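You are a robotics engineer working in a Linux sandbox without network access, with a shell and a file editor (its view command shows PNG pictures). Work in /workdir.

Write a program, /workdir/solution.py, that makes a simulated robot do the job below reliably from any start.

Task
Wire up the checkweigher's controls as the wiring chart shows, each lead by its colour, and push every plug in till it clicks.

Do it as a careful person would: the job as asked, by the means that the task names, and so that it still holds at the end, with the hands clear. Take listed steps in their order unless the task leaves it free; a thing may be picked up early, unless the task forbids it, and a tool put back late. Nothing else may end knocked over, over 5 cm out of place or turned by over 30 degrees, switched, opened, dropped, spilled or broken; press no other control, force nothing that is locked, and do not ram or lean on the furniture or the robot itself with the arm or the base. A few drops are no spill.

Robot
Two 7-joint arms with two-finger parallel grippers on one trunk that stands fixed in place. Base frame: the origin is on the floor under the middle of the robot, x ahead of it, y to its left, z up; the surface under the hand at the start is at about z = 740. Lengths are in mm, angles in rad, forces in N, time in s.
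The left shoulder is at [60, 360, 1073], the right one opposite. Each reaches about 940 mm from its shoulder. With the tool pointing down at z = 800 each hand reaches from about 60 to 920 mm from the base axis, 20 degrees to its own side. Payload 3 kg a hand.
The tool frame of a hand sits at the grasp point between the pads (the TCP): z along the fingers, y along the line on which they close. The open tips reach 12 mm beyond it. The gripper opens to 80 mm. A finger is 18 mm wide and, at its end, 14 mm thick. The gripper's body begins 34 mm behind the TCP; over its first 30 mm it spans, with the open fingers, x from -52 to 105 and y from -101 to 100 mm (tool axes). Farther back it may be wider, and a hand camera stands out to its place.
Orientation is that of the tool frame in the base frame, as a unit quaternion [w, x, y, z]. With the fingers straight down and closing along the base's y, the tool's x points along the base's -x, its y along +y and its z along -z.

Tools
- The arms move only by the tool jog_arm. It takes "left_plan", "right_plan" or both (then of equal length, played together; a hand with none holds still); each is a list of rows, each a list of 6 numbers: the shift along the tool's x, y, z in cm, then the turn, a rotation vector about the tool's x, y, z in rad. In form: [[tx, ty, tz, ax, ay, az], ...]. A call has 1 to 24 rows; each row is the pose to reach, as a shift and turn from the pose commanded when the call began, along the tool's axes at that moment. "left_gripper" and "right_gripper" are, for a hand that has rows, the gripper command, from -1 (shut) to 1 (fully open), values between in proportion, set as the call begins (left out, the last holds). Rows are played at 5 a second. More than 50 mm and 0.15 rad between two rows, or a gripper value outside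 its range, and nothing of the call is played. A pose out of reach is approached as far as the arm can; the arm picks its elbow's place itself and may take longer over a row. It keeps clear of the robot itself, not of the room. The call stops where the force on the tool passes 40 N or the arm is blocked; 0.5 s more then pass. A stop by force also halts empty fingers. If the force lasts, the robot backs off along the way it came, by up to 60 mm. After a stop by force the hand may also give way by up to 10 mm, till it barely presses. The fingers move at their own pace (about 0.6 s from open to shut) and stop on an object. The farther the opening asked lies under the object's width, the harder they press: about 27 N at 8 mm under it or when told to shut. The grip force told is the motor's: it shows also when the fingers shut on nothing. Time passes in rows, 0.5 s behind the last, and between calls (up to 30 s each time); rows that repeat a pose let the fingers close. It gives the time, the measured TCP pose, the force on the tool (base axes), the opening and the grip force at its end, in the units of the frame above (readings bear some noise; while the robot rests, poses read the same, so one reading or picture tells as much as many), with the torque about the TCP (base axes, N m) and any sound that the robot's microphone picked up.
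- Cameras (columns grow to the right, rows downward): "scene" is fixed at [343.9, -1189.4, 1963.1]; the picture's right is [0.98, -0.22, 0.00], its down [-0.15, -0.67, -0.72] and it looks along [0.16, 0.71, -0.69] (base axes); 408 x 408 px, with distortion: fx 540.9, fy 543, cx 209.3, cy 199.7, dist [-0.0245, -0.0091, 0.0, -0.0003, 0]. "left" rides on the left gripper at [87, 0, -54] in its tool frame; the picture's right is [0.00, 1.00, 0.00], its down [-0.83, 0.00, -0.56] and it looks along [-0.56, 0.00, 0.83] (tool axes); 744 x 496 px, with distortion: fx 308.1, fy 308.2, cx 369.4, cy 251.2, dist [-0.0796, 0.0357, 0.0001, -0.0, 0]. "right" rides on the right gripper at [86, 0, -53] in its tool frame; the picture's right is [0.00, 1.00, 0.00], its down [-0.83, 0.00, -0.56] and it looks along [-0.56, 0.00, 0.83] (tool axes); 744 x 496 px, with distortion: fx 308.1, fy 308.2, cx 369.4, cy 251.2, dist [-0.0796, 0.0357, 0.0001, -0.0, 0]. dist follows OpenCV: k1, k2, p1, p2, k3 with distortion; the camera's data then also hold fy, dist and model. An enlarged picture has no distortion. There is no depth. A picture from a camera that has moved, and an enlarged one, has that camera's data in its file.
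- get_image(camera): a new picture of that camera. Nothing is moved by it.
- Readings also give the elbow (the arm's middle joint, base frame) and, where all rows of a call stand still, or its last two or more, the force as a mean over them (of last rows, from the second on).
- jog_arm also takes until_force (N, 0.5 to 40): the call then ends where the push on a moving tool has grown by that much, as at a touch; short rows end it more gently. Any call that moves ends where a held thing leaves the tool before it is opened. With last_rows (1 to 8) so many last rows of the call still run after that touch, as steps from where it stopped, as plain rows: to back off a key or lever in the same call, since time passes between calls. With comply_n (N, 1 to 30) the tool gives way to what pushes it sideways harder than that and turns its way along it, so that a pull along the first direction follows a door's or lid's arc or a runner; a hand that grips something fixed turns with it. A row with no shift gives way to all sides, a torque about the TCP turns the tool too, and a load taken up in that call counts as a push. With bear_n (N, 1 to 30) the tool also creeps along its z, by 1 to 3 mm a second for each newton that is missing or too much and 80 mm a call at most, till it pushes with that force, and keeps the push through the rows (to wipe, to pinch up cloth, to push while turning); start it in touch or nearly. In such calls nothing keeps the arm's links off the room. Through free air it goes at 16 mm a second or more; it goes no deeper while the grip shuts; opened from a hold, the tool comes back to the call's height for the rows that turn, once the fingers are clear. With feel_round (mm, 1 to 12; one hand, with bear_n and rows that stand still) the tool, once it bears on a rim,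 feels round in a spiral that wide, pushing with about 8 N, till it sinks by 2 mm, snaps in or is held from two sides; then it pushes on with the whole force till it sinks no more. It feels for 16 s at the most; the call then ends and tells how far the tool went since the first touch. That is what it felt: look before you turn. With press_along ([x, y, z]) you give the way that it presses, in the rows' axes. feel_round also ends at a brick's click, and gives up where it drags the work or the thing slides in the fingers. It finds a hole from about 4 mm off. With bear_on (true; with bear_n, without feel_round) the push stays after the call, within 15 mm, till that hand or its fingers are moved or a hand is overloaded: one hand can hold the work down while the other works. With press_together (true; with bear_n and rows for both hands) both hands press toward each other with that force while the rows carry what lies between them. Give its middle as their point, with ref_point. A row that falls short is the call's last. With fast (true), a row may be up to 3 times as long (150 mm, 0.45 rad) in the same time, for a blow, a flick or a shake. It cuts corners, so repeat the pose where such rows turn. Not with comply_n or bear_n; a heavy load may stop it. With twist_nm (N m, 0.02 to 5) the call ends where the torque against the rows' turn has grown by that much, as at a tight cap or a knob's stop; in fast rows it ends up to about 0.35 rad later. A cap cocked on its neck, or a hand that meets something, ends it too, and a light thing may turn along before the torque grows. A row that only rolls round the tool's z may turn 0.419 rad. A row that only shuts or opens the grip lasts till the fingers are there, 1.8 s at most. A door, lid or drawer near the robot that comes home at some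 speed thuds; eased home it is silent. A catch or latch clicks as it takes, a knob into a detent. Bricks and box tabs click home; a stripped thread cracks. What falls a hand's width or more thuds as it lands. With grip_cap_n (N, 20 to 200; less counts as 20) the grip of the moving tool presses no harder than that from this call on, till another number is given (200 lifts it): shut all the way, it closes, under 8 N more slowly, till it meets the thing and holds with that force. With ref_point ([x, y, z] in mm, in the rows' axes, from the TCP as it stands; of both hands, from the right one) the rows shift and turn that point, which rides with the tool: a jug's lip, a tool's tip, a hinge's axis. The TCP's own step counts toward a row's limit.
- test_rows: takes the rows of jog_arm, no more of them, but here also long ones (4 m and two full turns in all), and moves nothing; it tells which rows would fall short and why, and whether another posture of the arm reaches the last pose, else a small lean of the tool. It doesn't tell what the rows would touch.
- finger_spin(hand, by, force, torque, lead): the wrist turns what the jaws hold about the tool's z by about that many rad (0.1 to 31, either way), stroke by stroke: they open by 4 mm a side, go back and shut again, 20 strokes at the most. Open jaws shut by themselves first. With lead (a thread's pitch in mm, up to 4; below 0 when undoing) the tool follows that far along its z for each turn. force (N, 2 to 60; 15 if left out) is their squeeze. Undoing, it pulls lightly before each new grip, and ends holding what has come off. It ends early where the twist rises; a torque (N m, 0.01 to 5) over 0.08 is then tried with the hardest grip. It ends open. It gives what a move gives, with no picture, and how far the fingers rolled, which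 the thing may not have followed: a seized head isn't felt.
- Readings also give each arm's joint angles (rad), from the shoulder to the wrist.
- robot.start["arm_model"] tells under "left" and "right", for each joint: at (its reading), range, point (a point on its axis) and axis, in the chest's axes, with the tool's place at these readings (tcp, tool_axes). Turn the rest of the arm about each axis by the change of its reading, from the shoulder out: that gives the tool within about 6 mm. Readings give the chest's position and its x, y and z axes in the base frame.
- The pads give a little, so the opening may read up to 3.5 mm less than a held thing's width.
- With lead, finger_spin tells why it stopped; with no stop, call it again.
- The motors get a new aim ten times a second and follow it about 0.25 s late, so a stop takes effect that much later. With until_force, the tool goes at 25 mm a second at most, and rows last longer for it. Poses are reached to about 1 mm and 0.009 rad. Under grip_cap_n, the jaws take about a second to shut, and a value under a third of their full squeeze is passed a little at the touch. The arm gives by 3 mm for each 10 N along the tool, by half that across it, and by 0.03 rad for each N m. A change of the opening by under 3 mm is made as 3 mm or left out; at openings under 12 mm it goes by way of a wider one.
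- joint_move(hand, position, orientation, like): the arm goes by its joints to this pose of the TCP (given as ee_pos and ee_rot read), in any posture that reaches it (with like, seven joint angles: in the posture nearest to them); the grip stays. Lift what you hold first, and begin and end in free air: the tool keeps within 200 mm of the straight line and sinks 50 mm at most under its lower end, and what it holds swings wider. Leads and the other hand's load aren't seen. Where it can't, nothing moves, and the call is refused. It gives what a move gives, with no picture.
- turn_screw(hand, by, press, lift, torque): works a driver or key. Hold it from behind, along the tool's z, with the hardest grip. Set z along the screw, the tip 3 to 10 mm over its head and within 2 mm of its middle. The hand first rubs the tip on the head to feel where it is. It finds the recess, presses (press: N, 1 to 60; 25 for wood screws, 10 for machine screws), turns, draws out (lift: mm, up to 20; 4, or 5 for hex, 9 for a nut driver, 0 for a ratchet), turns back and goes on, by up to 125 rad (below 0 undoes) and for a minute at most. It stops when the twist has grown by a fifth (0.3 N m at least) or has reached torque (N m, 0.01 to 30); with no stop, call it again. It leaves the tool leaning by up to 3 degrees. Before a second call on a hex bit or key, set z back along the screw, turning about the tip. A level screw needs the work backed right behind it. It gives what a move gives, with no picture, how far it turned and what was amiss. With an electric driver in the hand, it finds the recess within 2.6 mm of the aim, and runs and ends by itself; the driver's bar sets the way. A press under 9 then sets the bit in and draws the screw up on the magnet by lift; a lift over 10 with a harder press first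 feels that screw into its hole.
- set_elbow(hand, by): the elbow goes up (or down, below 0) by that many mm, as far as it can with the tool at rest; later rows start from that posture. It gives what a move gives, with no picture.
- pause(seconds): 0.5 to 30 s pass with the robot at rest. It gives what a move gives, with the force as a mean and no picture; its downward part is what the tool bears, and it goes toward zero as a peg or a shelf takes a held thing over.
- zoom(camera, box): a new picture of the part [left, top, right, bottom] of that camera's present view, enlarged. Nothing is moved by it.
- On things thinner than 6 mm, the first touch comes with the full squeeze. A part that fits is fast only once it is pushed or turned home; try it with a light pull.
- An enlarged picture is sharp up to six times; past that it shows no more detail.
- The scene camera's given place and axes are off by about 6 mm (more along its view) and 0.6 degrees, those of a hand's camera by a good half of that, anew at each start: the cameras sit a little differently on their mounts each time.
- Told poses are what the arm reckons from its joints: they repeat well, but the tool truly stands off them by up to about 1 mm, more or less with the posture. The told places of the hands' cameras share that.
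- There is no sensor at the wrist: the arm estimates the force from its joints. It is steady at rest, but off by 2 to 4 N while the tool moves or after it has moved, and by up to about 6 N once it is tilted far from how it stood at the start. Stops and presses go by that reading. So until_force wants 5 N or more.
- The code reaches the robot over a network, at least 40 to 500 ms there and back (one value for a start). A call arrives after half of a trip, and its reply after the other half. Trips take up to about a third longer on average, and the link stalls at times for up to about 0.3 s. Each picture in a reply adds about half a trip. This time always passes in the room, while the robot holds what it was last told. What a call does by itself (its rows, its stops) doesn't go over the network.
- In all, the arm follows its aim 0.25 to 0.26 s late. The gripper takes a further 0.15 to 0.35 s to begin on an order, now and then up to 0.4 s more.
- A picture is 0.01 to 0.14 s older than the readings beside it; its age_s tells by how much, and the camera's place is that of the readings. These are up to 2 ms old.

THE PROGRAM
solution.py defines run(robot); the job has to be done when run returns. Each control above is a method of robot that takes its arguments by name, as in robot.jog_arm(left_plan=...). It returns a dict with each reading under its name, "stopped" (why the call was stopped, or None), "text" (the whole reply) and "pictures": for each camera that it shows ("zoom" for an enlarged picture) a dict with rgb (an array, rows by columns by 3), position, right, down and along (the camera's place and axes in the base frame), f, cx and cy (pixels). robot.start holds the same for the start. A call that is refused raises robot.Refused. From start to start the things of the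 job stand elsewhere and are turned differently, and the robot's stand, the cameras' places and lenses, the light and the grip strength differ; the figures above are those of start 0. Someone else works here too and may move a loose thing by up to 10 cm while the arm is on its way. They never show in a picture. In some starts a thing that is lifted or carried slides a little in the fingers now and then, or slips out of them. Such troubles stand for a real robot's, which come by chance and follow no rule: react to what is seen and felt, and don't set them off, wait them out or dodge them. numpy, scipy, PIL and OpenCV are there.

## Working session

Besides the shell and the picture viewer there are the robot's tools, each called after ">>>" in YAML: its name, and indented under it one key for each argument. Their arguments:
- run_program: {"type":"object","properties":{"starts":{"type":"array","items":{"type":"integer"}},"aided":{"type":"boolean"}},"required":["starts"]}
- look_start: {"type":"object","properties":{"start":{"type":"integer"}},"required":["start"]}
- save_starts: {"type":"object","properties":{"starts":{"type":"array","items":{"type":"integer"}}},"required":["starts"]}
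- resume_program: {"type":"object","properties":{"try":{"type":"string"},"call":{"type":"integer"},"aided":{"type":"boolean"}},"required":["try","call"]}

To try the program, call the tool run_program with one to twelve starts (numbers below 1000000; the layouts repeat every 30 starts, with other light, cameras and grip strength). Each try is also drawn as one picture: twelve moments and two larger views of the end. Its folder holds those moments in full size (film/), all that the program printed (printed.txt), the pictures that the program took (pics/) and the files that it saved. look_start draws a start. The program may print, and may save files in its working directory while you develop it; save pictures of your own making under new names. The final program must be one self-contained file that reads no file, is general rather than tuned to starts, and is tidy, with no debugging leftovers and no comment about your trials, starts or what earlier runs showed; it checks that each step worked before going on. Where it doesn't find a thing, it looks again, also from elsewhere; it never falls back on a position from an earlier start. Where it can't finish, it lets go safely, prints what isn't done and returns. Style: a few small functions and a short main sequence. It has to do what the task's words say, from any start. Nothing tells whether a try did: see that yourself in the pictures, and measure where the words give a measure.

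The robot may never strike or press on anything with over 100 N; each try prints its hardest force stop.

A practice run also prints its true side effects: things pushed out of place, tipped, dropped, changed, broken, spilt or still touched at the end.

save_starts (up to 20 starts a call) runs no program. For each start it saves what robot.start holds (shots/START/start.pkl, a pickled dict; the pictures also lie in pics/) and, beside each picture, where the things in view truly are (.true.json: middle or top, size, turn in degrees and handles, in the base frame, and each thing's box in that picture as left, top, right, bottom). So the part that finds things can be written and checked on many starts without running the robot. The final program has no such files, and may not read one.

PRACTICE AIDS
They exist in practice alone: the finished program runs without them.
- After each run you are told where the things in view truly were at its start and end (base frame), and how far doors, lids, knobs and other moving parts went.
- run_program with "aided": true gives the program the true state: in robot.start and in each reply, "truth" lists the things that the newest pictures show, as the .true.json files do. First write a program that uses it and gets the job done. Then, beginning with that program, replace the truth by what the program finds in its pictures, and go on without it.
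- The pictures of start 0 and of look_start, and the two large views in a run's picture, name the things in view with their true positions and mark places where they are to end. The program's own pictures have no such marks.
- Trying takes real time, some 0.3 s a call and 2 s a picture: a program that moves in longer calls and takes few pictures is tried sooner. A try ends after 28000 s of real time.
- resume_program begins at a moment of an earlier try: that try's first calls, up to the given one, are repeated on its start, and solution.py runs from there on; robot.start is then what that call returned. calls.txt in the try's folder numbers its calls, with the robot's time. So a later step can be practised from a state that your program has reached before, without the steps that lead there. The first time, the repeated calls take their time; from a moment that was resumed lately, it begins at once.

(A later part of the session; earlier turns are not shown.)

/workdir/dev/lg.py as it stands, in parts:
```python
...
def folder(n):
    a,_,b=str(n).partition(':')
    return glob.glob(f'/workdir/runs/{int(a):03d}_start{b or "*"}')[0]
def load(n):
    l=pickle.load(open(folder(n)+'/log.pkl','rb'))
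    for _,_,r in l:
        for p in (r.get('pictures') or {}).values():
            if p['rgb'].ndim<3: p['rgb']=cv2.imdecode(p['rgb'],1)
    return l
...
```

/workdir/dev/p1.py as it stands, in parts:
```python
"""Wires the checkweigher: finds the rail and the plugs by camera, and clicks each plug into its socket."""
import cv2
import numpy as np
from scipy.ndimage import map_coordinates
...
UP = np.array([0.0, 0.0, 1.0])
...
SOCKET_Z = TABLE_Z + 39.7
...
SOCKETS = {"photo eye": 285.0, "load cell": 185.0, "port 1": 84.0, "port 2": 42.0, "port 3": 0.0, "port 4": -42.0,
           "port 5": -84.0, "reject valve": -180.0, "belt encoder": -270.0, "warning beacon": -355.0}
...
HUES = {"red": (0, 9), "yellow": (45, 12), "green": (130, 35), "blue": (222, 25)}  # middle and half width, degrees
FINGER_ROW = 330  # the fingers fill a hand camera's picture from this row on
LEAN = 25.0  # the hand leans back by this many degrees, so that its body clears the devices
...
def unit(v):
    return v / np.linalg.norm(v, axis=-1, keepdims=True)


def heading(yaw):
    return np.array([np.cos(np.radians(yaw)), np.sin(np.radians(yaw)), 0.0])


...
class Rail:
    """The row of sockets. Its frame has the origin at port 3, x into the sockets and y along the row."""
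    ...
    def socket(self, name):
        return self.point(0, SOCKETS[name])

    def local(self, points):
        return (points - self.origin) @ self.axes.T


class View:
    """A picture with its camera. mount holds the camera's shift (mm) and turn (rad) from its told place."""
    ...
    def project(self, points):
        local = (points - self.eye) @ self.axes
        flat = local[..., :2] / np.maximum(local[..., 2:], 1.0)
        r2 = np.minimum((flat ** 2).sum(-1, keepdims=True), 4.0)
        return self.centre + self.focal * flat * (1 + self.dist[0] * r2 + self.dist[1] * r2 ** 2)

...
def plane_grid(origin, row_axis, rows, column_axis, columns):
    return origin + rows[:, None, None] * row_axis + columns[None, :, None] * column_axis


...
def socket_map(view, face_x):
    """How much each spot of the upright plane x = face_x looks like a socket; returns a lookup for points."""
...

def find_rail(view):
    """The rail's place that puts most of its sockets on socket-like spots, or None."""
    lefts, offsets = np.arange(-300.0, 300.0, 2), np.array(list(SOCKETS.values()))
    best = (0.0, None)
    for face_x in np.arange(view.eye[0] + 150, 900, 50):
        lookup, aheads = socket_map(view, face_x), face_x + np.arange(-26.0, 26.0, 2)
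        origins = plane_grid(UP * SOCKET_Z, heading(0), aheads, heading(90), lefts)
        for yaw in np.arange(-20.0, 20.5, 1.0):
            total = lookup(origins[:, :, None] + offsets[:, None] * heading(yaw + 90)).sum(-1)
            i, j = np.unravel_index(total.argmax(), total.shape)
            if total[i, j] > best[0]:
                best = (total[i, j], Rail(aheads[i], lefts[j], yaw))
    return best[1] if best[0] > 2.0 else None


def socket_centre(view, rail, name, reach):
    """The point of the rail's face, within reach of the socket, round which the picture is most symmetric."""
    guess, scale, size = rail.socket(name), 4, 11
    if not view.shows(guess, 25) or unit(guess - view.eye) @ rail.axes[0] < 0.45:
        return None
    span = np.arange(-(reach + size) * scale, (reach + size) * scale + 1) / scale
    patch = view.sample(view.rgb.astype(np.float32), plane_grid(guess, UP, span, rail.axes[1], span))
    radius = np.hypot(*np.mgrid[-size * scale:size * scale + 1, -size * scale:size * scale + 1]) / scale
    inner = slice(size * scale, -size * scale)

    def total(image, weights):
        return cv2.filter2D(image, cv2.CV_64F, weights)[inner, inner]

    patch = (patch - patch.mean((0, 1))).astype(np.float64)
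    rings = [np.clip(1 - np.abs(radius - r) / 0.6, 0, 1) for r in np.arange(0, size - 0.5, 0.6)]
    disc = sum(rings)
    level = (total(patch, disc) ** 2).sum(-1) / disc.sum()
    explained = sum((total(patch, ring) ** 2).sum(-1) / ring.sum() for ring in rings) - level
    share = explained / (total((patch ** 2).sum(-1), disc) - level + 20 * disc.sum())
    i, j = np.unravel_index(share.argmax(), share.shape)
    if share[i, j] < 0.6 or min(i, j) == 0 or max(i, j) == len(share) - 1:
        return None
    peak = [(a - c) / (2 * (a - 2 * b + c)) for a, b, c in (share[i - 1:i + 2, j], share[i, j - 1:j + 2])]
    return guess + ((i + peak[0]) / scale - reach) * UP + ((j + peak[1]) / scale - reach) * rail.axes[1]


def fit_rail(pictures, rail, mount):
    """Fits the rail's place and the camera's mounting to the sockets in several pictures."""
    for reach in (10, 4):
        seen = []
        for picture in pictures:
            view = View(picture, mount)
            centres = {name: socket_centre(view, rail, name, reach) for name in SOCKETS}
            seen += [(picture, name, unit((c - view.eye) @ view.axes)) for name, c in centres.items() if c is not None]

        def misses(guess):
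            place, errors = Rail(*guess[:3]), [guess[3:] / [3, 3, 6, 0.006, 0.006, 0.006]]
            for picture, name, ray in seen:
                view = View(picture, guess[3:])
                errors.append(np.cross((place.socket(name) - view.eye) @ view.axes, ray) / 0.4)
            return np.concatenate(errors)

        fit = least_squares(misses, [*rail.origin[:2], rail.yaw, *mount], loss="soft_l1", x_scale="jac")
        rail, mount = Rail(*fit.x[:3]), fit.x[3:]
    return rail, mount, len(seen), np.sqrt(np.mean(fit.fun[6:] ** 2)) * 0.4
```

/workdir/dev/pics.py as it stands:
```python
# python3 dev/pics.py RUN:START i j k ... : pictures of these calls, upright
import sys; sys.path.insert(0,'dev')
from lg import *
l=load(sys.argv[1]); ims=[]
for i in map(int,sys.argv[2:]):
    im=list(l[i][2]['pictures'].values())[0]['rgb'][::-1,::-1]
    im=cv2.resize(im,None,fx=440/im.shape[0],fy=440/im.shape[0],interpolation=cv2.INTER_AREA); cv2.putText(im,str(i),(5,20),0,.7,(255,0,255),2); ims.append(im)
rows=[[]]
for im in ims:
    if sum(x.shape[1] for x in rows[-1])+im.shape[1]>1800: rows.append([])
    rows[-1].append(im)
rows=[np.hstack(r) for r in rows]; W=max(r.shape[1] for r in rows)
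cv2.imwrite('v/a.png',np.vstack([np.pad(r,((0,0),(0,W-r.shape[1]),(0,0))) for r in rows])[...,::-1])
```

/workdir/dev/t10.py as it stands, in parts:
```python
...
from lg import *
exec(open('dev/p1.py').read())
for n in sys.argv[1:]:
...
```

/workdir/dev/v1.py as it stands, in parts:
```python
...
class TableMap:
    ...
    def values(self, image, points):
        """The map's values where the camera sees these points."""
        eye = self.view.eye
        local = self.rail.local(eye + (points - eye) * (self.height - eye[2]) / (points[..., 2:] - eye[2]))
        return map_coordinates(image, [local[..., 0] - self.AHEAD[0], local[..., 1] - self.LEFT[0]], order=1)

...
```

```bash
cd /workdir; python3 dev/lg.py 14:13 174 182 | cut -c1-250; python3 dev/lg.py 14:13 237 246 | cut -c1-200; echo; python3 dev/lg.py 20:43 239 248 | cut -c1-200; echo;  python3 dev/lg.py 20:35 247 256 | cut -c1-200; echo; python3 dev/lg.py 20:42 258 278 | cut -c1-200; grep -c . runs/020_start36/dbg.txt; awk -F'[# ]' '$2>=190 && $2<=290' runs/020_start36/dbg.txt | cut -c1-140
```

```text
174 310.6 8 {'right_gripper': 1.0} [664.4, -220.4, 876.7] [-0.9, 0.5, -0.8] 79.8  [] []
175 get_image {'camera': 'right'}
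176 zoom {'camera': 'right', 'box': [303, 114, 438, 249]}
177 315.9 7 {'right_gripper': np.float64(-0.42500000000000004)} [644.2, -227.5, 784.1] [-1.0, 0.4, 0.1] 22.6  [] []
178 318.7 10 {'until_force': 7} [647.6, -216.7, 761.6] [-2.6, -0.8, 3.2] 22.4  [] []
179 320.2 3 {'until_force': 7} [648.3, -216.5, 757.8] [-3.0, -1.5, 4.6] 22.2  [] []
180 321.7 2 {'right_gripper': -1.0} [648.1, -215.7, 757.9] [-1.2, -0.7, 3.8] 13.1  [] []
181 324.1 8 {} [623.5, -222.7, 774.9] [-1.3, -2.4, -0.9] 13.1  [] []
182 325.5 3 {} [623.1, -222.8, 817.1] [-0.1, -0.2, -0.5] 13.1  [] []
237 zoom {'camera': 'right', 'box': [313, 173, 433, 293]}
238 424.4 6 {'right_gripper': -0.375} [683.1, -198.2, 810.5] [-0.3, 0.1, 1.1] 24.8  [] []
239 426.4 6 {'until_force': 8} [683.1, -198.5, 787.8] [0.3, 0.3, 0.9] 24.8  [] []
240 427.9 2 {'right_gripper': -1.0} [683.2, -199.5, 788.2] [0.5, -2.5, 0.7] 13.3  [] []
241 429.7 5 {} [685.0, -199.6, 788.3] [-26.0, -6.9, 4.9] 13.1  [] []
242 430.9 2 {} [684.8, -199.7, 788.1] [-4.4, -3.3, 1.0] 13.1  [] []
243 432.9 2 {'right_gripper': -0.375} [684.8, -199.7, 788.2] [-0.6, 0.1, 0.6] 25.3  [] []
244 434.8 5 {} [649.5, -198.7, 864.0] [0.9, -0.9, 1.3] 25.3  [] []
245 436.9 7 {'right_gripper': 1.0} [679.6, -199.6, 884.1] [-0.4, -1.1, -0.1] 79.5  [] []
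246 zoom {'camera': 'right', 'box': [313, 174, 433, 294]}

239 zoom {'camera': 'right', 'box': [306, 173, 428, 295]}
240 394.1 6 {'right_gripper': -0.375} [684.6, -199.0, 809.9] [-1.3, -1.9, 0.7] 25.6  [] []
241 395.9 6 {'until_force': 8} [684.1, -199.1, 788.7] [0.5, -0.6, 1.1] 25.6  [] []
242 397.4 2 {'right_gripper': -1.0} [684.1, -199.9, 788.8] [0.4, -2.7, 1.1] 13.3  [] []
243 399.1 5 {} [686.7, -199.6, 788.7] [-22.7, -5.6, 1.8] 13.0  [] []
244 400.1 2 {} [686.9, -199.7, 788.8] [-4.6, -3.7, 1.1] 13.0  [] []
245 402.0 2 {'right_gripper': -0.375} [686.9, -199.7, 788.8] [0.5, -0.7, 0.5] 25.2  [] []
246 403.7 5 {} [651.3, -199.6, 865.2] [0.5, -0.3, -0.6] 25.2  [] []
247 405.7 7 {'right_gripper': 1.0} [680.8, -199.9, 885.1] [0.4, -0.5, -2.1] 79.9  [] []
248 zoom {'camera': 'right', 'box': [305, 173, 427, 295]}

247 zoom {'camera': 'left', 'box': [303, 172, 422, 291]}
248 502.2 6 {'left_gripper': -0.375} [734.8, 39.8, 810.2] [-1.1, 1.2, 1.6] 24.4  [] []
249 504.3 6 {'until_force': 8} [734.9, 38.9, 788.4] [-0.3, 0.6, 1.8] 24.4  [] []
250 506.1 2 {'left_gripper': -1.0} [734.8, 39.0, 788.1] [-0.6, 0.2, 2.0] 13.2  [] []
251 508.1 5 {} [735.1, 38.9, 788.4] [-28.6, 5.7, 7.4] 13.2  [] []
252 509.5 2 {} [734.9, 39.0, 788.1] [-3.3, 0.0, 2.3] 13.2  [] []
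253 511.1 2 {'left_gripper': -0.375} [735.8, 39.4, 788.1] [-0.9, 0.3, 2.3] 25.3  [] []
254 513.1 5 {} [700.1, 39.0, 864.4] [0.8, 0.7, -0.2] 25.3  [] []
255 515.4 7 {'left_gripper': 1.0} [730.0, 38.8, 884.3] [0.8, 1.5, 1.1] 80.1  [] []
256 zoom {'camera': 'left', 'box': [303, 171, 422, 290]}

258 zoom {'camera': 'right', 'box': [317, 174, 436, 293]}
259 407.4 6 {'right_gripper': -0.375} [633.1, -105.0, 808.7] [1.1, 0.1, -0.5] 24.7  [] []
260 409.2 6 {'until_force': 8} [632.5, -105.0, 787.4] [1.2, -0.8, 0.7] 24.7  [] []
261 410.6 2 {'right_gripper': -1.0} [632.7, -103.9, 787.6] [1.8, 2.1, 2.2] 13.5  [] []
262 411.9 4 {} [633.1, -103.5, 787.7] [-22.6, -4.6, 7.1] 13.3  [] []
263 412.9 2 {} [632.9, -103.7, 787.4] [1.0, 1.7, 3.9] 13.3  [] []
264 414.3 2 {'right_gripper': -0.375} [632.8, -104.8, 786.8] [0.7, -1.6, 0.8] 25.2  [] []
265 415.9 5 {} [596.7, -105.3, 864.1] [0.5, 0.3, 0.7] 25.2  [] []
266 417.9 7 {'right_gripper': 1.0} [627.6, -105.1, 882.9] [0.7, -0.4, 0.2] 79.6  [] []
267 zoom {'camera': 'right', 'box': [317, 174, 437, 294]}
268 420.3 5 {'right_gripper': 1.0} [628.2, -63.0, 883.6] [-0.2, 0.5, 0.3] 79.6  [] []
269 zoom {'camera': 'right', 'box': [317, 173, 436, 293]}
270 423.0 6 {'right_gripper': -0.375} [632.6, -63.0, 808.6] [1.1, -0.9, 0.7] 24.7  [] []
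271 424.8 6 {'until_force': 8} [632.3, -62.1, 787.4] [0.7, -0.5, 0.7] 24.7  [] []
272 426.2 2 {'right_gripper': -1.0} [632.4, -61.9, 787.3] [1.0, 0.3, 0.7] 13.3  [] []
273 427.6 4 {} [632.7, -61.4, 787.5] [-22.9, -4.0, 6.7] 13.0  [] []
274 428.5 2 {} [632.6, -61.6, 787.2] [-0.2, 2.8, 2.2] 13.0  [] []
275 429.7 2 {'right_gripper': -0.375} [632.8, -62.9, 787.3] [2.0, -0.5, 0.3] 25.2  [] []
276 431.3 5 {} [597.4, -62.8, 863.3] [2.0, 0.0, 0.0] 25.2  [] []
277 433.3 7 {'right_gripper': 1.0} [628.5, -63.1, 883.0] [0.0, 0.5, -0.1] 80.1  [] []
278 zoom {'camera': 'right', 'box': [317, 172, 437, 292]}
132
#194  seen red [-77.7 -116.8] 14.16 0.94 0.52
#194 red belt encoder right
#197   close [-78.7 -116.3] 14.51 0.57
#197   entry 0 0 covered 0.00 -> 0.00
#201   grasp [0.6 -0.1 0.1] 13.40 [1.4 0.3 -0.9]
#205   held [-0.8 -0.2 -0.3] 0.42 0.57 13.40 red
#207   before [-3.4 -0.7 -0.6] [-0.5 1.9 1.5]
#208   push [7.6 -0.1 -0.2] [-25.4 0.2 5.3] 13.30 heard: snap
#214  seen black [-143.4 -256.0] 6.11 0.83 0.53
#215  seen black [-169.3 -171.1] -179.32 0.32 0.32
#218  seen black [-172.6 -171.9] 178.27 0.32 0.30
#221  seen black [-172.4 -173.6] 151.13 0.36 0.30
#222  seen black [-151.9 -172.8] 6.15 0.26 0.48
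#222 black port 5 right
#225   close [-150.3 -171.4] -175.56 0.41
#228  seen black [-143.3 -255.7] 5.93 0.83 0.53
#229  seen black [-169.3 -170.9] 179.70 0.33 0.32
#232  seen black [-174.7 -171.1] -4.80 0.31 0.30
#235  seen black [-173.4 -171.8] 146.52 0.37 0.30
#236  seen black [-152.1 -172.6] 6.24 0.27 0.47
#236 black port 5 right
#239   close [-150.2 -171.9] -174.49 0.40
#242  seen black [-143.7 -255.9] 6.04 0.81 0.52
#243  seen black [-161.1 -172.9] 2.58 0.31 0.31
#246  seen black [-172.4 -172.0] 178.79 0.30 0.30
#249  seen black [-172.4 -172.1] 146.41 0.35 0.30
#250  seen black [-152.1 -172.6] 6.42 0.25 0.47
#250 black port 5 right
#253   close [-153.0 -172.0] 5.92 0.40
#253   entry -50 -2 covered 431.89 -> 20.69
#256    ! [] stopped in row 3 (right hand): the force on the tool changed by as much as was asked; the commanded pose now lies on the row's 
#257   grasp [0.2 0.7 3.3] 13.20 [1.2 1.5 3.3]
#261   held [0.5 0.3 -3.6] 1.37 0.50 13.20 black
#264    ! [] stopped in row 7 (right hand): the force on the tool changed by as much as was asked; the commanded pose now lies on the row's 
#269  seen black [-141.7 -252.9] -10.47 0.91 0.45
#270  seen black [-167.3 -167.3] -4.74 0.64 0.52
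#270 black port 5 right
#273   close [-168.4 -168.0] -5.68 0.51
#273   entry -38 -1 covered 246.14 -> 25.02
#276    ! [] stopped in row 3 (right hand): the force on the tool changed by as much as was asked; the commanded pose now lies on the row's 
#277   grasp [0.4 0.6 3.3] 13.40 [-1.4 2.8 1.2]
#281   held [-1.3 -0.0 2.7] 7.74 0.47 13.40 black
#283   before [-3.3 -0.1 0.1] [0.6 -1.2 0.3]
#284   push [9.9 -0.1 -0.5] [-17.6 -5.9 3.3] 13.40 heard: snap
#290  seen black [-142.3 -250.4] -43.15 0.88 0.50
#290 black warning beacon right
```

```bash
cd /workdir; python3 dev/pics.py 20:36 213 215 222 225 253 258 2>&1 | tail -1; python3 dev/pics.py 20:36 213 215 222 225 253 273;  cp v/a.png v/b.png; python3 dev/pics.py 20:42 252 254 256 258 267 269
```

```text
IndexError: list index out of range
```

View /workdir/v/b.png

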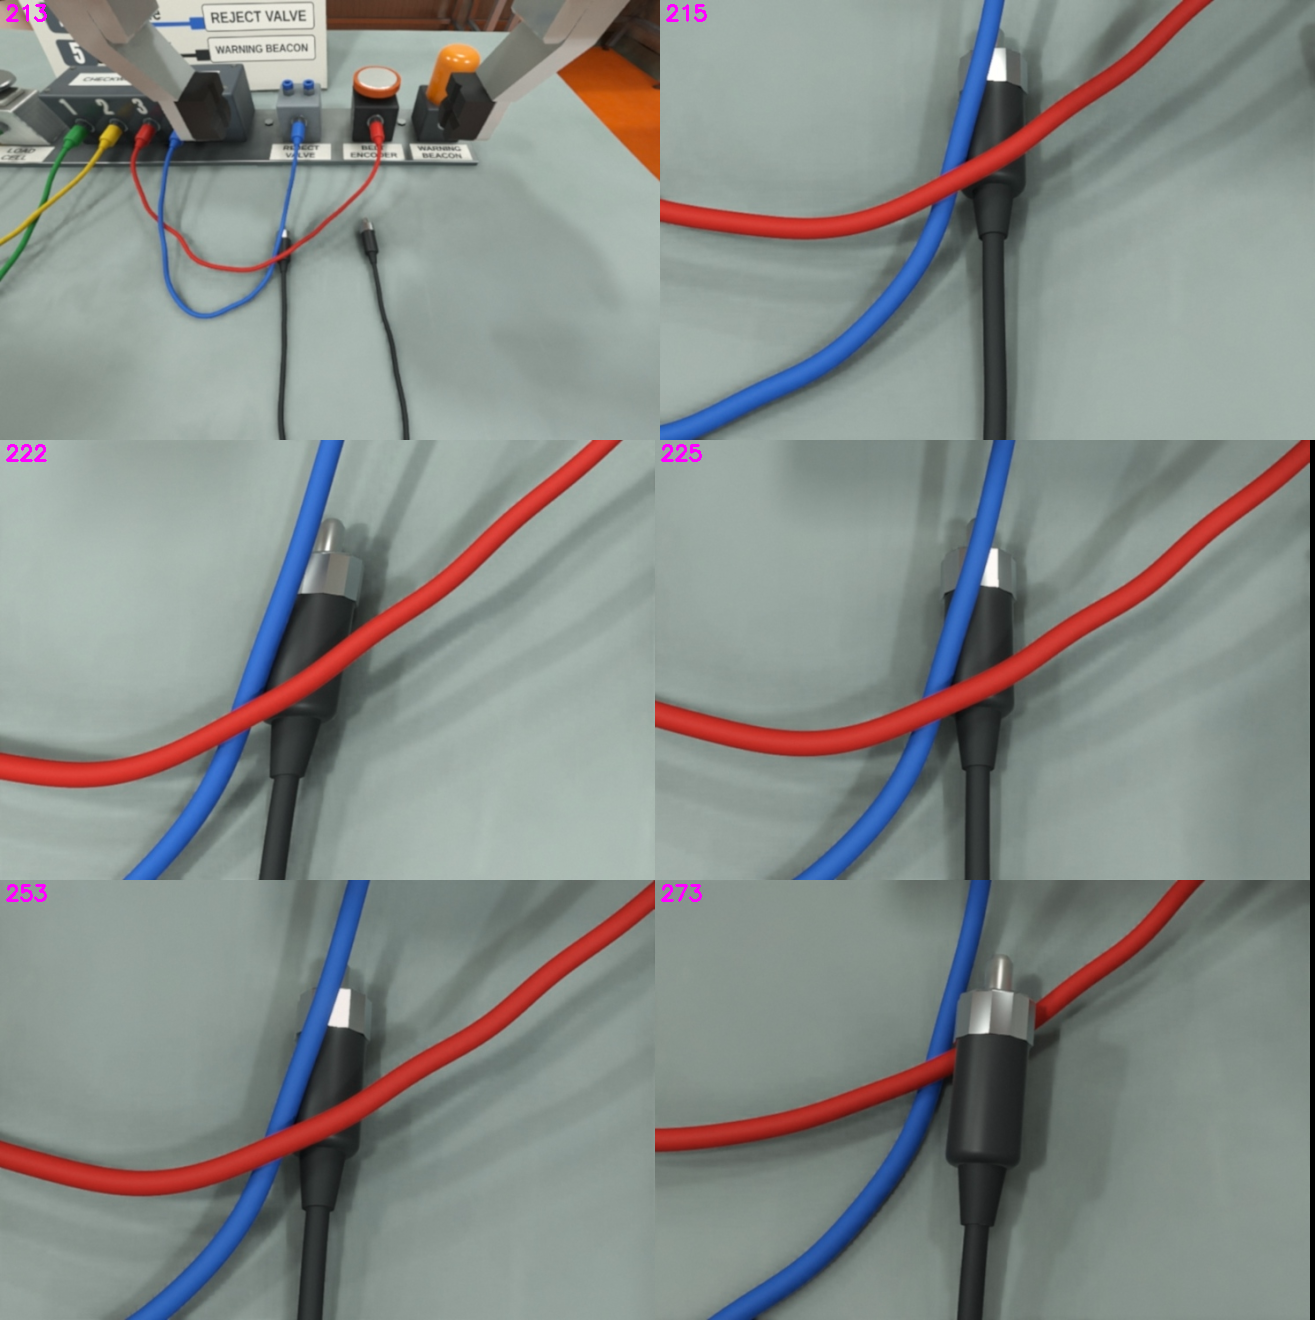

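View /workdir/v/a.png

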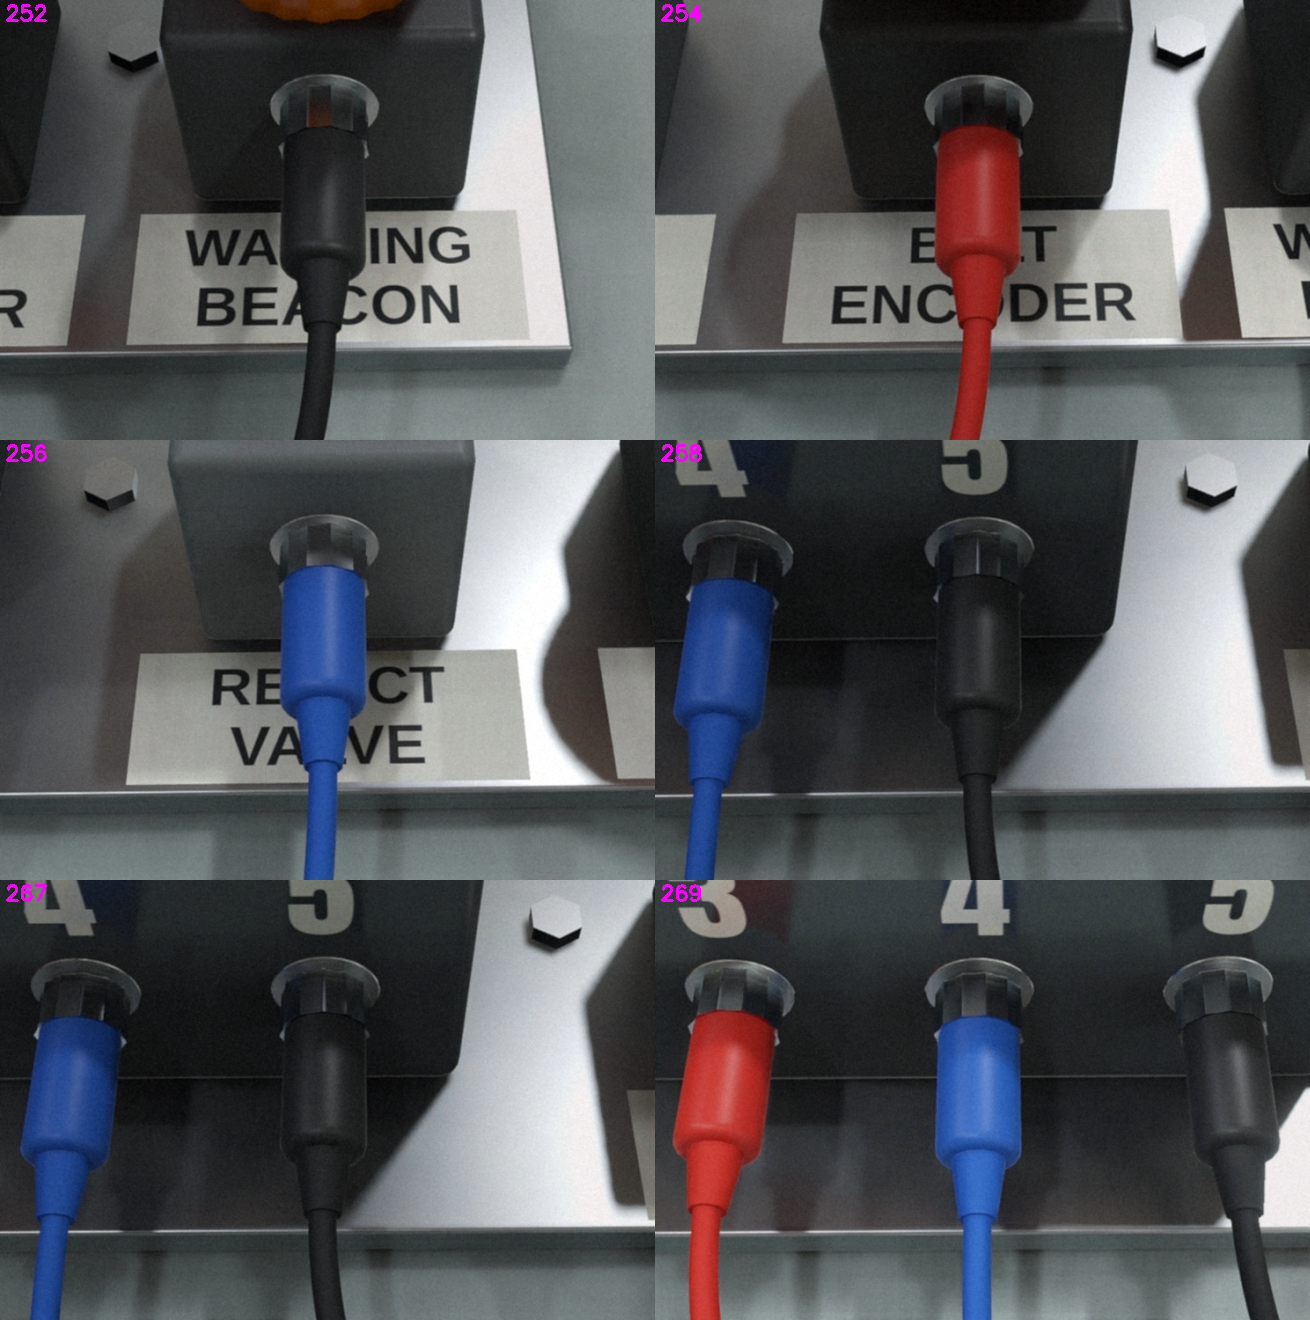

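```bash
cd /workdir; cp dev/p3.py dev/p3_v4.py; python3 - <<'E'
s=open('dev/p1.py').read()
old=s[s.index('def find_rail(view):'):s.index('def socket_centre(')]
new='''def find_rail(view):
    """The rail's place that puts most of its sockets on socket-like spots, or None.

    The height is searched too, since a camera that sits askew sees the row too high or too low.
    """
    lefts, offsets = np.arange(-300.0, 300.0, 2), np.array(list(SOCKETS.values()))
    best = (0.0, None)
    for face_x in np.arange(view.eye[0] + 150, 900, 50):
        lookup, aheads = socket_map(view, face_x), face_x + np.arange(-26.0, 26.0, 2)
        for height, yaw in product(np.arange(-15.0, 16, 3), np.arange(-12.0, 13)):
            origins = plane_grid(UP * (SOCKET_Z + height), heading(0), aheads, heading(90), lefts)
            total = lookup(origins[:, :, None] + offsets[:, None] * heading(yaw + 90)).sum(-1)
            i, j = np.unravel_index(total.argmax(), total.shape)
            if total[i, j] > best[0]:
                best = (total[i, j], Rail(aheads[i], lefts[j], yaw))
    return best[1] if best[0] > 3.5 else None


'''
s=s.replace(old,new).replace('import cv2\n','from itertools import product\n\nimport cv2\n')
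s=s.replace('''    """Fits the rail's place and the camera's mounting to the sockets in several pictures."""
    for reach in (10, 4):''','''    """Fits the rail's place and the camera's mounting to several pictures; also names the sockets that fit well."""
    for reach in (13, 7, 4):''')
s=s.replace('''    return rail, mount, len(seen), np.sqrt(np.mean(fit.fun[6:] ** 2)) * 0.4''','''    misses_mm = 0.4 * np.linalg.norm(fit.fun[6:].reshape(-1, 3), axis=1)
    return rail, mount, [name for (_, name, _), miss in zip(seen, misses_mm) if miss < 1.0]''')
open('dev/p1.py','w').write(s)
E
cat > dev/t11.py <<'E'
# rail search and calibration with extra random mount errors, on logged pictures
import sys,time; sys.path.insert(0,'dev')
from lg import *
exec(open('dev/p1.py').read())
RAILS={0:(760,30),1:(710,-20),2:(710,-20),3:(710,-70),4:(660,-20),5:(760,80),6:(660,80),7:(710,-70),8:(710,30),9:(710,30),10:(760,30),11:(660,-20),12:(660,-20),13:(710,-20),14:(710,-70),15:(710,30),16:(760,130),17:(760,80),18:(760,130),19:(760,80)}
def skew(p,true,err):
    v=View(p,true); R=v.axes@Rotation.from_rotvec(err[3:]).as_matrix().T
    return dict(p,position=v.eye-R@err[:3],right=R[:,0],down=R[:,1],along=R[:,2])
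def one(a):
    n,scale=a
    l=pickle.load(open(folder(n)+'/log.pkl','rb')); s=int(n.split(':')[1]); X,Y=RAILS[s%30]
    idx=[k for k,x in enumerate(l) if x[0]=='get_image'][:9]
    P=[list(l[k][2]['pictures'].values())[0] for k in idx]
    for p in P: p['rgb']=cv2.imdecode(p['rgb'],1)
    rng=np.random.default_rng(s); errs=[]
    if scale:
        for ks in (range(0,5),range(5,9)):
            _,m,_=fit_rail([P[k] for k in ks if k],Rail(X,Y,0),np.zeros(6))
            e=rng.normal(0,1,6)*[2,2,4,.004,.004,.005]*scale; errs.append(e)
            for k in ks: P[k]=skew(P[k],m,e)
    t=time.time(); r=find_rail(View(P[0])); t=time.time()-t
    if r is None: return f'{n} NONE {errs}'
    out=f'{n} {t:.0f}s found {(r.origin[:2]-[X,Y]).round()} {r.yaw}'
    for side,ks,sg in (('L',range(1,5),1),('R',range(5,9),-1)):
        if s==45 and side=='R': break
        r,m,names=fit_rail([P[k] for k in ks],r,np.zeros(6))
        cnt=[names.count(k) for k,v in SOCKETS.items() if v*sg>=0]
        out+=f' | {side} {(r.origin[:2]-[X,Y]).round(1)} {r.yaw:.1f} m {np.abs(m[:3]).max():.0f} {np.abs(m[3:]).max():.3f} {cnt} {"BAD"*(min(cnt)==0)}'
    return out
if __name__=='__main__':
    from multiprocessing import Pool
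    ns=[f'{run}:{d.split("start")[-1]}' for run in sys.argv[2:] for d in sorted(glob.glob(f'/workdir/runs/{int(run):03d}_*'))]
    for o in Pool(2).imap(one,[(n,float(sys.argv[1])) for n in ns]): print(o,flush=True)
E
time python3 dev/t11.py 0 20 14
```

```text
20:30 9s found [-1. -2.] 0.0 | L [-0.1  0.6] 0.1 m 2 0.002 [2, 4, 4, 3, 2]  | R [ 0.4 -0.4] 0.0 m 3 0.005 [2, 3, 3, 4, 3, 2] 
20:31 9s found [9. 4.] -1.0 | L [ 14.6 -42.1] 0.0 m 44 0.012 [3, 2, 2, 2, 2]  | R [ -0.2 -41.6] -0.1 m 2 0.003 [3, 3, 0, 0, 0, 0] BAD
20:32 9s found [-3. -2.] 0.0 | L [0.6 0. ] 0.1 m 5 0.007 [2, 4, 4, 3, 2]  | R [ 0.4 -0.7] -0.1 m 3 0.007 [2, 3, 3, 4, 3, 2] 
20:33 9s found [-1.  0.] 0.0 | L [-0.6  0.7] -0.0 m 2 0.004 [3, 4, 4, 3, 3]  | R [-1.1  0.6] -0.1 m 2 0.007 [2, 3, 3, 4, 3, 2] 
20:34 9s found [-2.  2.] 0.0 | L [-0.5 -0.3] 0.0 m 3 0.005 [3, 4, 4, 3, 3]  | R [-1.7 -0.5] 0.1 m 1 0.006 [2, 3, 3, 4, 3, 2] 
20:35 9s found [ 1. -4.] 0.0 | L [0.2 0.6] 0.1 m 3 0.004 [1, 3, 4, 3, 3]  | R [-1.4  0.8] -0.0 m 1 0.003 [2, 3, 3, 4, 3, 2] 
20:36 9s found [ 2. -2.] 0.0 | L [-0.1  0.3] 0.0 m 2 0.008 [2, 4, 4, 3, 2]  | R [0.4 0. ] 0.1 m 3 0.002 [2, 3, 3, 4, 3, 2] 
20:39 9s found [-5.  2.] 1.0 | L [0.4 1.4] 0.1 m 2 0.006 [2, 4, 4, 3, 3]  | R [0.2 1.1] 0.1 m 3 0.001 [2, 3, 3, 4, 3, 2] 
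20:40 9s found [-5. -2.] 0.0 | L [-0.1 -0.1] -0.0 m 4 0.003 [2, 4, 4, 3, 2]  | R [-1.3 -0.3] 0.0 m 3 0.005 [2, 3, 3, 4, 3, 2] 
20:42 9s found [1. 0.] 0.0 | L [-0.  -0.1] 0.0 m 3 0.008 [2, 4, 4, 3, 2]  | R [-1.1  0.3] -0.1 m 3 0.003 [2, 2, 3, 4, 3, 2] 
20:43 9s found [11.  0.] 0.0 | L [ 0.1 -0.6] 0.1 m 9 0.004 [2, 3, 4, 3, 2]  | R [ 0.6 -0.1] 0.0 m 3 0.002 [2, 3, 3, 4, 3, 2] 
20:45 9s found [-4.  4.] 0.0 | L [0.1 0.2] 0.0 m 9 0.000 [4, 4, 2, 2, 2] 
14:11 10s found [-4. -2.] 0.0 | L [0.2 0.2] 0.0 m 5 0.003 [2, 4, 4, 3, 2]  | R [0.8 1.7] -0.0 m 5 0.005 [2, 2, 3, 4, 3, 2] 
14:12 9s found [-4.  0.] 0.0 | L [-0.6 -0.1] 0.0 m 5 0.005 [2, 4, 4, 3, 2]  | R [-1.3  0.4] -0.1 m 1 0.007 [2, 3, 3, 4, 3, 2] 
14:13 10s found [1. 0.] 0.0 | L [-0.2 -0.4] 0.1 m 2 0.002 [2, 4, 4, 3, 2]  | R [-0.4  1. ] 0.0 m 2 0.003 [2, 3, 3, 4, 3, 2] 
14:14 9s found [-1. -2.] 0.0 | L [ 0.5 -0.4] 0.1 m 2 0.005 [2, 4, 4, 3, 2]  | R [ 1.  -0.2] 0.1 m 3 0.002 [2, 2, 3, 4, 3, 2] 
14:15 10s found [0. 2.] 0.0 | L [-0.4 -0.3] 0.1 m 3 0.004 [2, 4, 4, 3, 3]  | R [-1.9  1.4] -0.1 m 6 0.003 [2, 2, 3, 4, 3, 2] 
14:16 9s found [ 1. -4.] 0.0 | L [ 0.  -1.5] -0.0 m 3 0.005 [2, 4, 4, 3, 3]  | R [-1.  -1.1] 0.1 m 1 0.004 [2, 3, 3, 4, 3, 2] 
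14:17 9s found [-3. -2.] 0.0 | L [-0.6  1.2] -0.2 m 3 0.002 [2, 4, 4, 3, 2]  | R [-0.9  0.9] -0.1 m 4 0.001 [2, 2, 3, 4, 3, 2] 
14:18 9s found [ 1. -4.] 0.0 | L [0.4 0.6] 0.0 m 4 0.003 [2, 4, 4, 3, 3]  | R [0.8 0.8] 0.1 m 4 0.005 [2, 3, 3, 4, 3, 2] 
14:19 8s found [0. 4.] 0.0 | L [0.3 0.4] 0.1 m 2 0.002 [2, 4, 4, 3, 3]  | R [ 0.3 -0.2] -0.0 m 9 0.002 [2, 3, 3, 4, 3, 2] 
14:4 8s found [-3.  0.] 0.0 | L [-0.5 -1.3] 0.1 m 1 0.001 [2, 4, 4, 3, 2]  | R [-0. -1.] 0.0 m 3 0.000 [2, 2, 3, 4, 3, 2] 
14:7 8s found [ 0. -4.] 0.0 | L [-0.3  0.3] 0.1 m 3 0.005 [2, 3, 4, 3, 3]  | R [-0.5 -0.5] -0.1 m 8 0.005 [2, 3, 3, 4, 3, 2] 
14:8 9s found [-1.  2.] 0.0 | L [0.5 0.3] 0.3 m 7 0.007 [2, 4, 3, 3, 2]  | R [-0.7  1. ] 0.1 m 1 0.006 [2, 2, 3, 3, 3, 2] 
real	4m2.934s
user	8m0.117s
sys	0m1.439s
```

```bash
cd /workdir; cat > dev/t12.py <<'E'
import sys; sys.path.insert(0,'dev')
from lg import *
exec(open('dev/p1.py').read())
l=load('20:31'); idx=[k for k,x in enumerate(l) if x[0]=='get_image'][:9]
P=[list(l[k][2]['pictures'].values())[0] for k in idx]
true=Rail(710.2,-19,0); tm=np.array([-1.275, 1.762, -6.976, -0.006, -0.009, -0.012])
r=Rail(719,-16,-1)
for p in P[1:5]:
    v=View(p); vt=View(p,tm); row=[]
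    for name in SOCKETS:
        c=socket_centre(v,r,name,13)
        if c is not None:
            row.append(f'{name}: off {(r.local(c)-[0,SOCKETS[name],0])[1:].round(1)} pix err {np.linalg.norm(v.project(c)-vt.project(true.socket(name))):.1f}')
    print(' | '.join(row))
E
python3 dev/t12.py
```

```text
photo eye: off [10.7 -5.6] pix err 0.4 | load cell: off [ 4.6 -6.6] pix err 0.4 | port 1: off [ 0.4 -7.1] pix err 0.8 | port 2: off [-0.8 -7.4] pix err 0.9 | port 3: off [-1.4 -7.8] pix err 0.8 | port 4: off [-2. -9.] pix err 0.6 | port 5: off [-1.9 -8.8] pix err 0.3 | reject valve: off [-1.2 -9.8] pix err 0.4
photo eye: off [ 2.  -8.7] pix err 0.2 | load cell: off [-2.1 -9.5] pix err 0.1 | port 1: off [ -4.3 -10.1] pix err 0.4 | port 2: off [ -4.5 -10.6] pix err 0.1 | port 3: off [ -4.6 -11. ] pix err 0.2
photo eye: off [-2.3 12.4] pix err 34.3
```

```bash
cd /workdir; python3 - <<'E'
s=open('dev/p1.py').read()
s=s.replace('''    """The rail's place that puts most of its sockets on socket-like spots, or None.

    The height is searched too, since a camera that sits askew sees the row too high or too low.
    """''','''    """The rail's place that puts most of its sockets on socket-like spots, with a first guess of the mount; or None.

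    The height is searched too, since a camera that sits askew sees the row too high or too low.
    """''')
s=s.replace('''best = (total[i, j], Rail(aheads[i], lefts[j], yaw))
    return best[1] if''','''best = (total[i, j], Rail(aheads[i], lefts[j], yaw), np.r_[-height * UP @ view.axes, 0, 0, 0])
    return best[1:] if''').replace("best = (0.0, None)","best = (0.0,)")
old=s[s.index('def fit_rail('):]
new='''def fit_rail(pictures, rail, mount):
    """Fits the rail's place and the camera's mounting to several pictures; also lists the sockets that fit well."""
    def misses(guess):
        place, views = Rail(*guess[:3]), [View(picture, guess[3:]) for picture in pictures]
        return np.reshape([np.cross((place.socket(name) - views[k].eye) @ views[k].axes, ray) for k, name, ray in seen], (-1, 3))

    def softened(guess):  # a false match far off has next to no pull
        errors = misses(guess) / 0.4
        return np.r_[guess[3:] / MOUNT_SPREAD, np.ravel(errors / (1 + (errors ** 2).sum(1, keepdims=True)) ** 0.4)]

    for reach in (13, 13, 6, 4):
        seen = []
        for k, picture in enumerate(pictures):
            view = View(picture, mount)
            centres = {name: socket_centre(view, rail, name, reach) for name in SOCKETS}
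            seen += [(k, name, unit((c - view.eye) @ view.axes)) for name, c in centres.items() if c is not None]
        fit = least_squares(softened, [*rail.origin[:2], rail.yaw, *mount], x_scale="jac").x
        rail, mount = Rail(*fit[:3]), fit[3:]
    return rail, mount, [name for (_, name, _), miss in zip(seen, misses(fit)) if np.linalg.norm(miss) < 1.5]
'''
s=s.replace(old,new)
s=s.replace('''FINGER_ROW = 330''','''MOUNT_SPREAD = np.array([3, 3, 6, 0.006, 0.006, 0.006])  # how far a hand's camera tends to sit off its told place
FINGER_ROW = 330''')
open('dev/p1.py','w').write(s)
t=open('dev/t11.py').read()
t=t.replace("t=time.time(); r=find_rail(View(P[0])); t=time.time()-t","t=time.time(); r=find_rail(View(P[0])); t=time.time()-t")
t=t.replace("    out=f'{n} {t:.0f}s","    r,m=r\n    out=f'{n} {t:.0f}s")
t=t.replace("r,m,names=fit_rail([P[k] for k in ks],r,np.zeros(6))","r,m,names=fit_rail([P[k] for k in ks],r,m if side=='L' else np.zeros(6))")
t=t.replace('"BAD"*(min(cnt)==0)','"BAD"*(min(cnt)<2)')
open('dev/t11.py','w').write(t)
E
time python3 dev/t11.py 0 20 14
```

```text
20:30 8s found [-1. -2.] 0.0 | L [-0.1  0.6] 0.1 m 2 0.002 [2, 4, 4, 3, 2]  | R [ 0.4 -0.4] -0.0 m 3 0.005 [2, 3, 3, 4, 3, 2] 
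20:31 9s found [9. 4.] -1.0 | L [0.3 1. ] 0.0 m 7 0.012 [3, 4, 4, 3, 3]  | R [-0.3  0.6] -0.1 m 2 0.004 [2, 3, 3, 4, 3, 2] 
20:32 9s found [-3. -2.] 0.0 | L [0.5 0.1] 0.0 m 5 0.006 [2, 4, 4, 3, 2]  | R [ 0.3 -0.7] -0.0 m 3 0.007 [2, 3, 3, 4, 3, 2] 
20:33 9s found [-1.  0.] 0.0 | L [-0.6  0.7] -0.0 m 2 0.004 [3, 4, 4, 3, 3]  | R [-1.1  0.5] -0.1 m 2 0.006 [2, 3, 3, 4, 3, 2] 
20:34 9s found [-2.  2.] 0.0 | L [-0.4 -0.4] 0.0 m 3 0.005 [3, 4, 4, 3, 3]  | R [-1.6 -0.5] 0.0 m 1 0.006 [2, 3, 3, 4, 3, 2] 
20:35 9s found [ 1. -4.] 0.0 | L [ 0.4 -0.4] 0.2 m 3 0.004 [1, 3, 3, 3, 3] BAD | R [-1.4  0.8] -0.0 m 1 0.003 [2, 3, 3, 4, 3, 2] 
20:36 9s found [ 2. -2.] 0.0 | L [0.1 0.5] 0.0 m 1 0.007 [2, 4, 4, 3, 2]  | R [0.4 0.1] 0.0 m 3 0.001 [2, 3, 3, 4, 3, 2] 
20:39 9s found [-5.  2.] 1.0 | L [0.5 1.2] 0.1 m 2 0.005 [2, 4, 4, 3, 3]  | R [0.2 1.1] 0.1 m 3 0.001 [2, 3, 3, 4, 3, 2] 
20:40 9s found [-5. -2.] 0.0 | L [-0.  -0.3] -0.0 m 4 0.002 [2, 4, 4, 3, 2]  | R [-1.2 -0.1] 0.0 m 3 0.004 [2, 3, 3, 4, 3, 2] 
20:42 9s found [1. 0.] 0.0 | L [-0.1 -0.3] 0.0 m 2 0.006 [2, 4, 4, 3, 2]  | R [-1.1  0.4] -0.1 m 3 0.003 [2, 2, 3, 4, 3, 2] 
20:43 9s found [11.  0.] 0.0 | L [ 0.2 -0.8] 0.1 m 9 0.003 [2, 3, 4, 3, 2]  | R [ 0.7 -0.1] 0.0 m 3 0.002 [2, 3, 3, 4, 3, 2] 
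20:45 9s found [-4.  4.] 0.0 | L [0.2 0.3] 0.0 m 9 0.002 [4, 4, 2, 2, 2] 
14:11 9s found [-4. -2.] 0.0 | L [0.1 0.1] 0.0 m 5 0.003 [2, 4, 4, 3, 2]  | R [0.9 2.6] -0.0 m 4 0.003 [2, 2, 3, 4, 3, 2] 
14:12 9s found [-4.  0.] 0.0 | L [-0.6 -0.1] 0.0 m 5 0.004 [2, 4, 4, 3, 2]  | R [-1.2  0.5] -0.1 m 1 0.007 [2, 3, 3, 4, 3, 2] 
14:13 9s found [1. 0.] 0.0 | L [-0.3 -0.4] 0.0 m 2 0.001 [2, 4, 4, 3, 2]  | R [-0.4  1. ] 0.0 m 2 0.003 [2, 3, 3, 4, 3, 2] 
14:14 9s found [-1. -2.] 0.0 | L [ 0.5 -0.3] 0.1 m 2 0.004 [2, 4, 4, 3, 2]  | R [ 1.1 -0.1] 0.1 m 3 0.002 [2, 2, 3, 4, 3, 2] 
14:15 9s found [0. 2.] 0.0 | L [-0.4 -0.3] 0.1 m 3 0.003 [2, 4, 4, 3, 3]  | R [-1.9  1.1] -0.1 m 6 0.002 [2, 2, 3, 4, 3, 2] 
14:16 9s found [ 1. -4.] 0.0 | L [ 0.4 -2.3] -0.0 m 3 0.003 [2, 4, 4, 3, 3]  | R [-1.  -1.2] 0.1 m 1 0.003 [2, 3, 3, 4, 3, 2] 
14:17 8s found [-3. -2.] 0.0 | L [-1.   1.9] -0.0 m 3 0.003 [2, 4, 4, 3, 2]  | R [-0.9  1. ] -0.1 m 4 0.001 [2, 2, 3, 4, 3, 2] 
14:18 9s found [ 1. -4.] 0.0 | L [0.4 0.5] 0.0 m 4 0.003 [2, 4, 4, 3, 3]  | R [0.9 1.1] 0.1 m 4 0.003 [2, 3, 3, 4, 3, 2] 
14:19 9s found [0. 4.] 0.0 | L [0.4 0.4] 0.1 m 2 0.002 [2, 4, 4, 3, 3]  | R [ 0.4 -0.1] -0.1 m 9 0.001 [2, 3, 3, 4, 3, 2] 
14:4 9s found [-3.  0.] 0.0 | L [-0.6 -1.2] 0.1 m 1 0.001 [2, 4, 4, 3, 2]  | R [-0.  -0.9] 0.0 m 3 0.000 [2, 2, 3, 4, 3, 2] 
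14:7 9s found [ 0. -4.] 0.0 | L [-0.3  0.2] 0.1 m 3 0.003 [2, 3, 4, 3, 3]  | R [-0.5 -0.2] -0.1 m 8 0.005 [2, 3, 3, 4, 3, 2] 
14:8 9s found [-1.  2.] 0.0 | L [0.5 0.4] 0.3 m 7 0.006 [2, 4, 3, 3, 2]  | R [-0.7  1.5] 0.0 m 1 0.006 [2, 2, 3, 3, 3, 2] 
real	4m56.399s
user	9m41.527s
sys	0m1.459s
```

```bash
cd /workdir; python3 - <<'E'
s=open('dev/p1.py').read()
s=s.replace('''        errors = misses(guess) / 0.4
        return np.r_[guess[3:] / MOUNT_SPREAD, np.ravel(errors / (1 + (errors ** 2).sum(1, keepdims=True)) ** 0.4)]''','''        errors = misses(guess)
        return np.r_[guess[3:] / MOUNT_SPREAD, np.ravel(errors / 0.4 / (1 + (errors ** 2).sum(1, keepdims=True)) ** 0.4)]''')
open('dev/p1.py','w').write(s)
E
(python3 dev/t11.py 0 20; echo; python3 dev/t11.py 2 20 14) > /tmp/t11.txt 2>&1; cat /tmp/t11.txt
```

```text
Still running in the background as job /tmp/bash_jobs.1000/5299b452ca48 (pid 4643).
```

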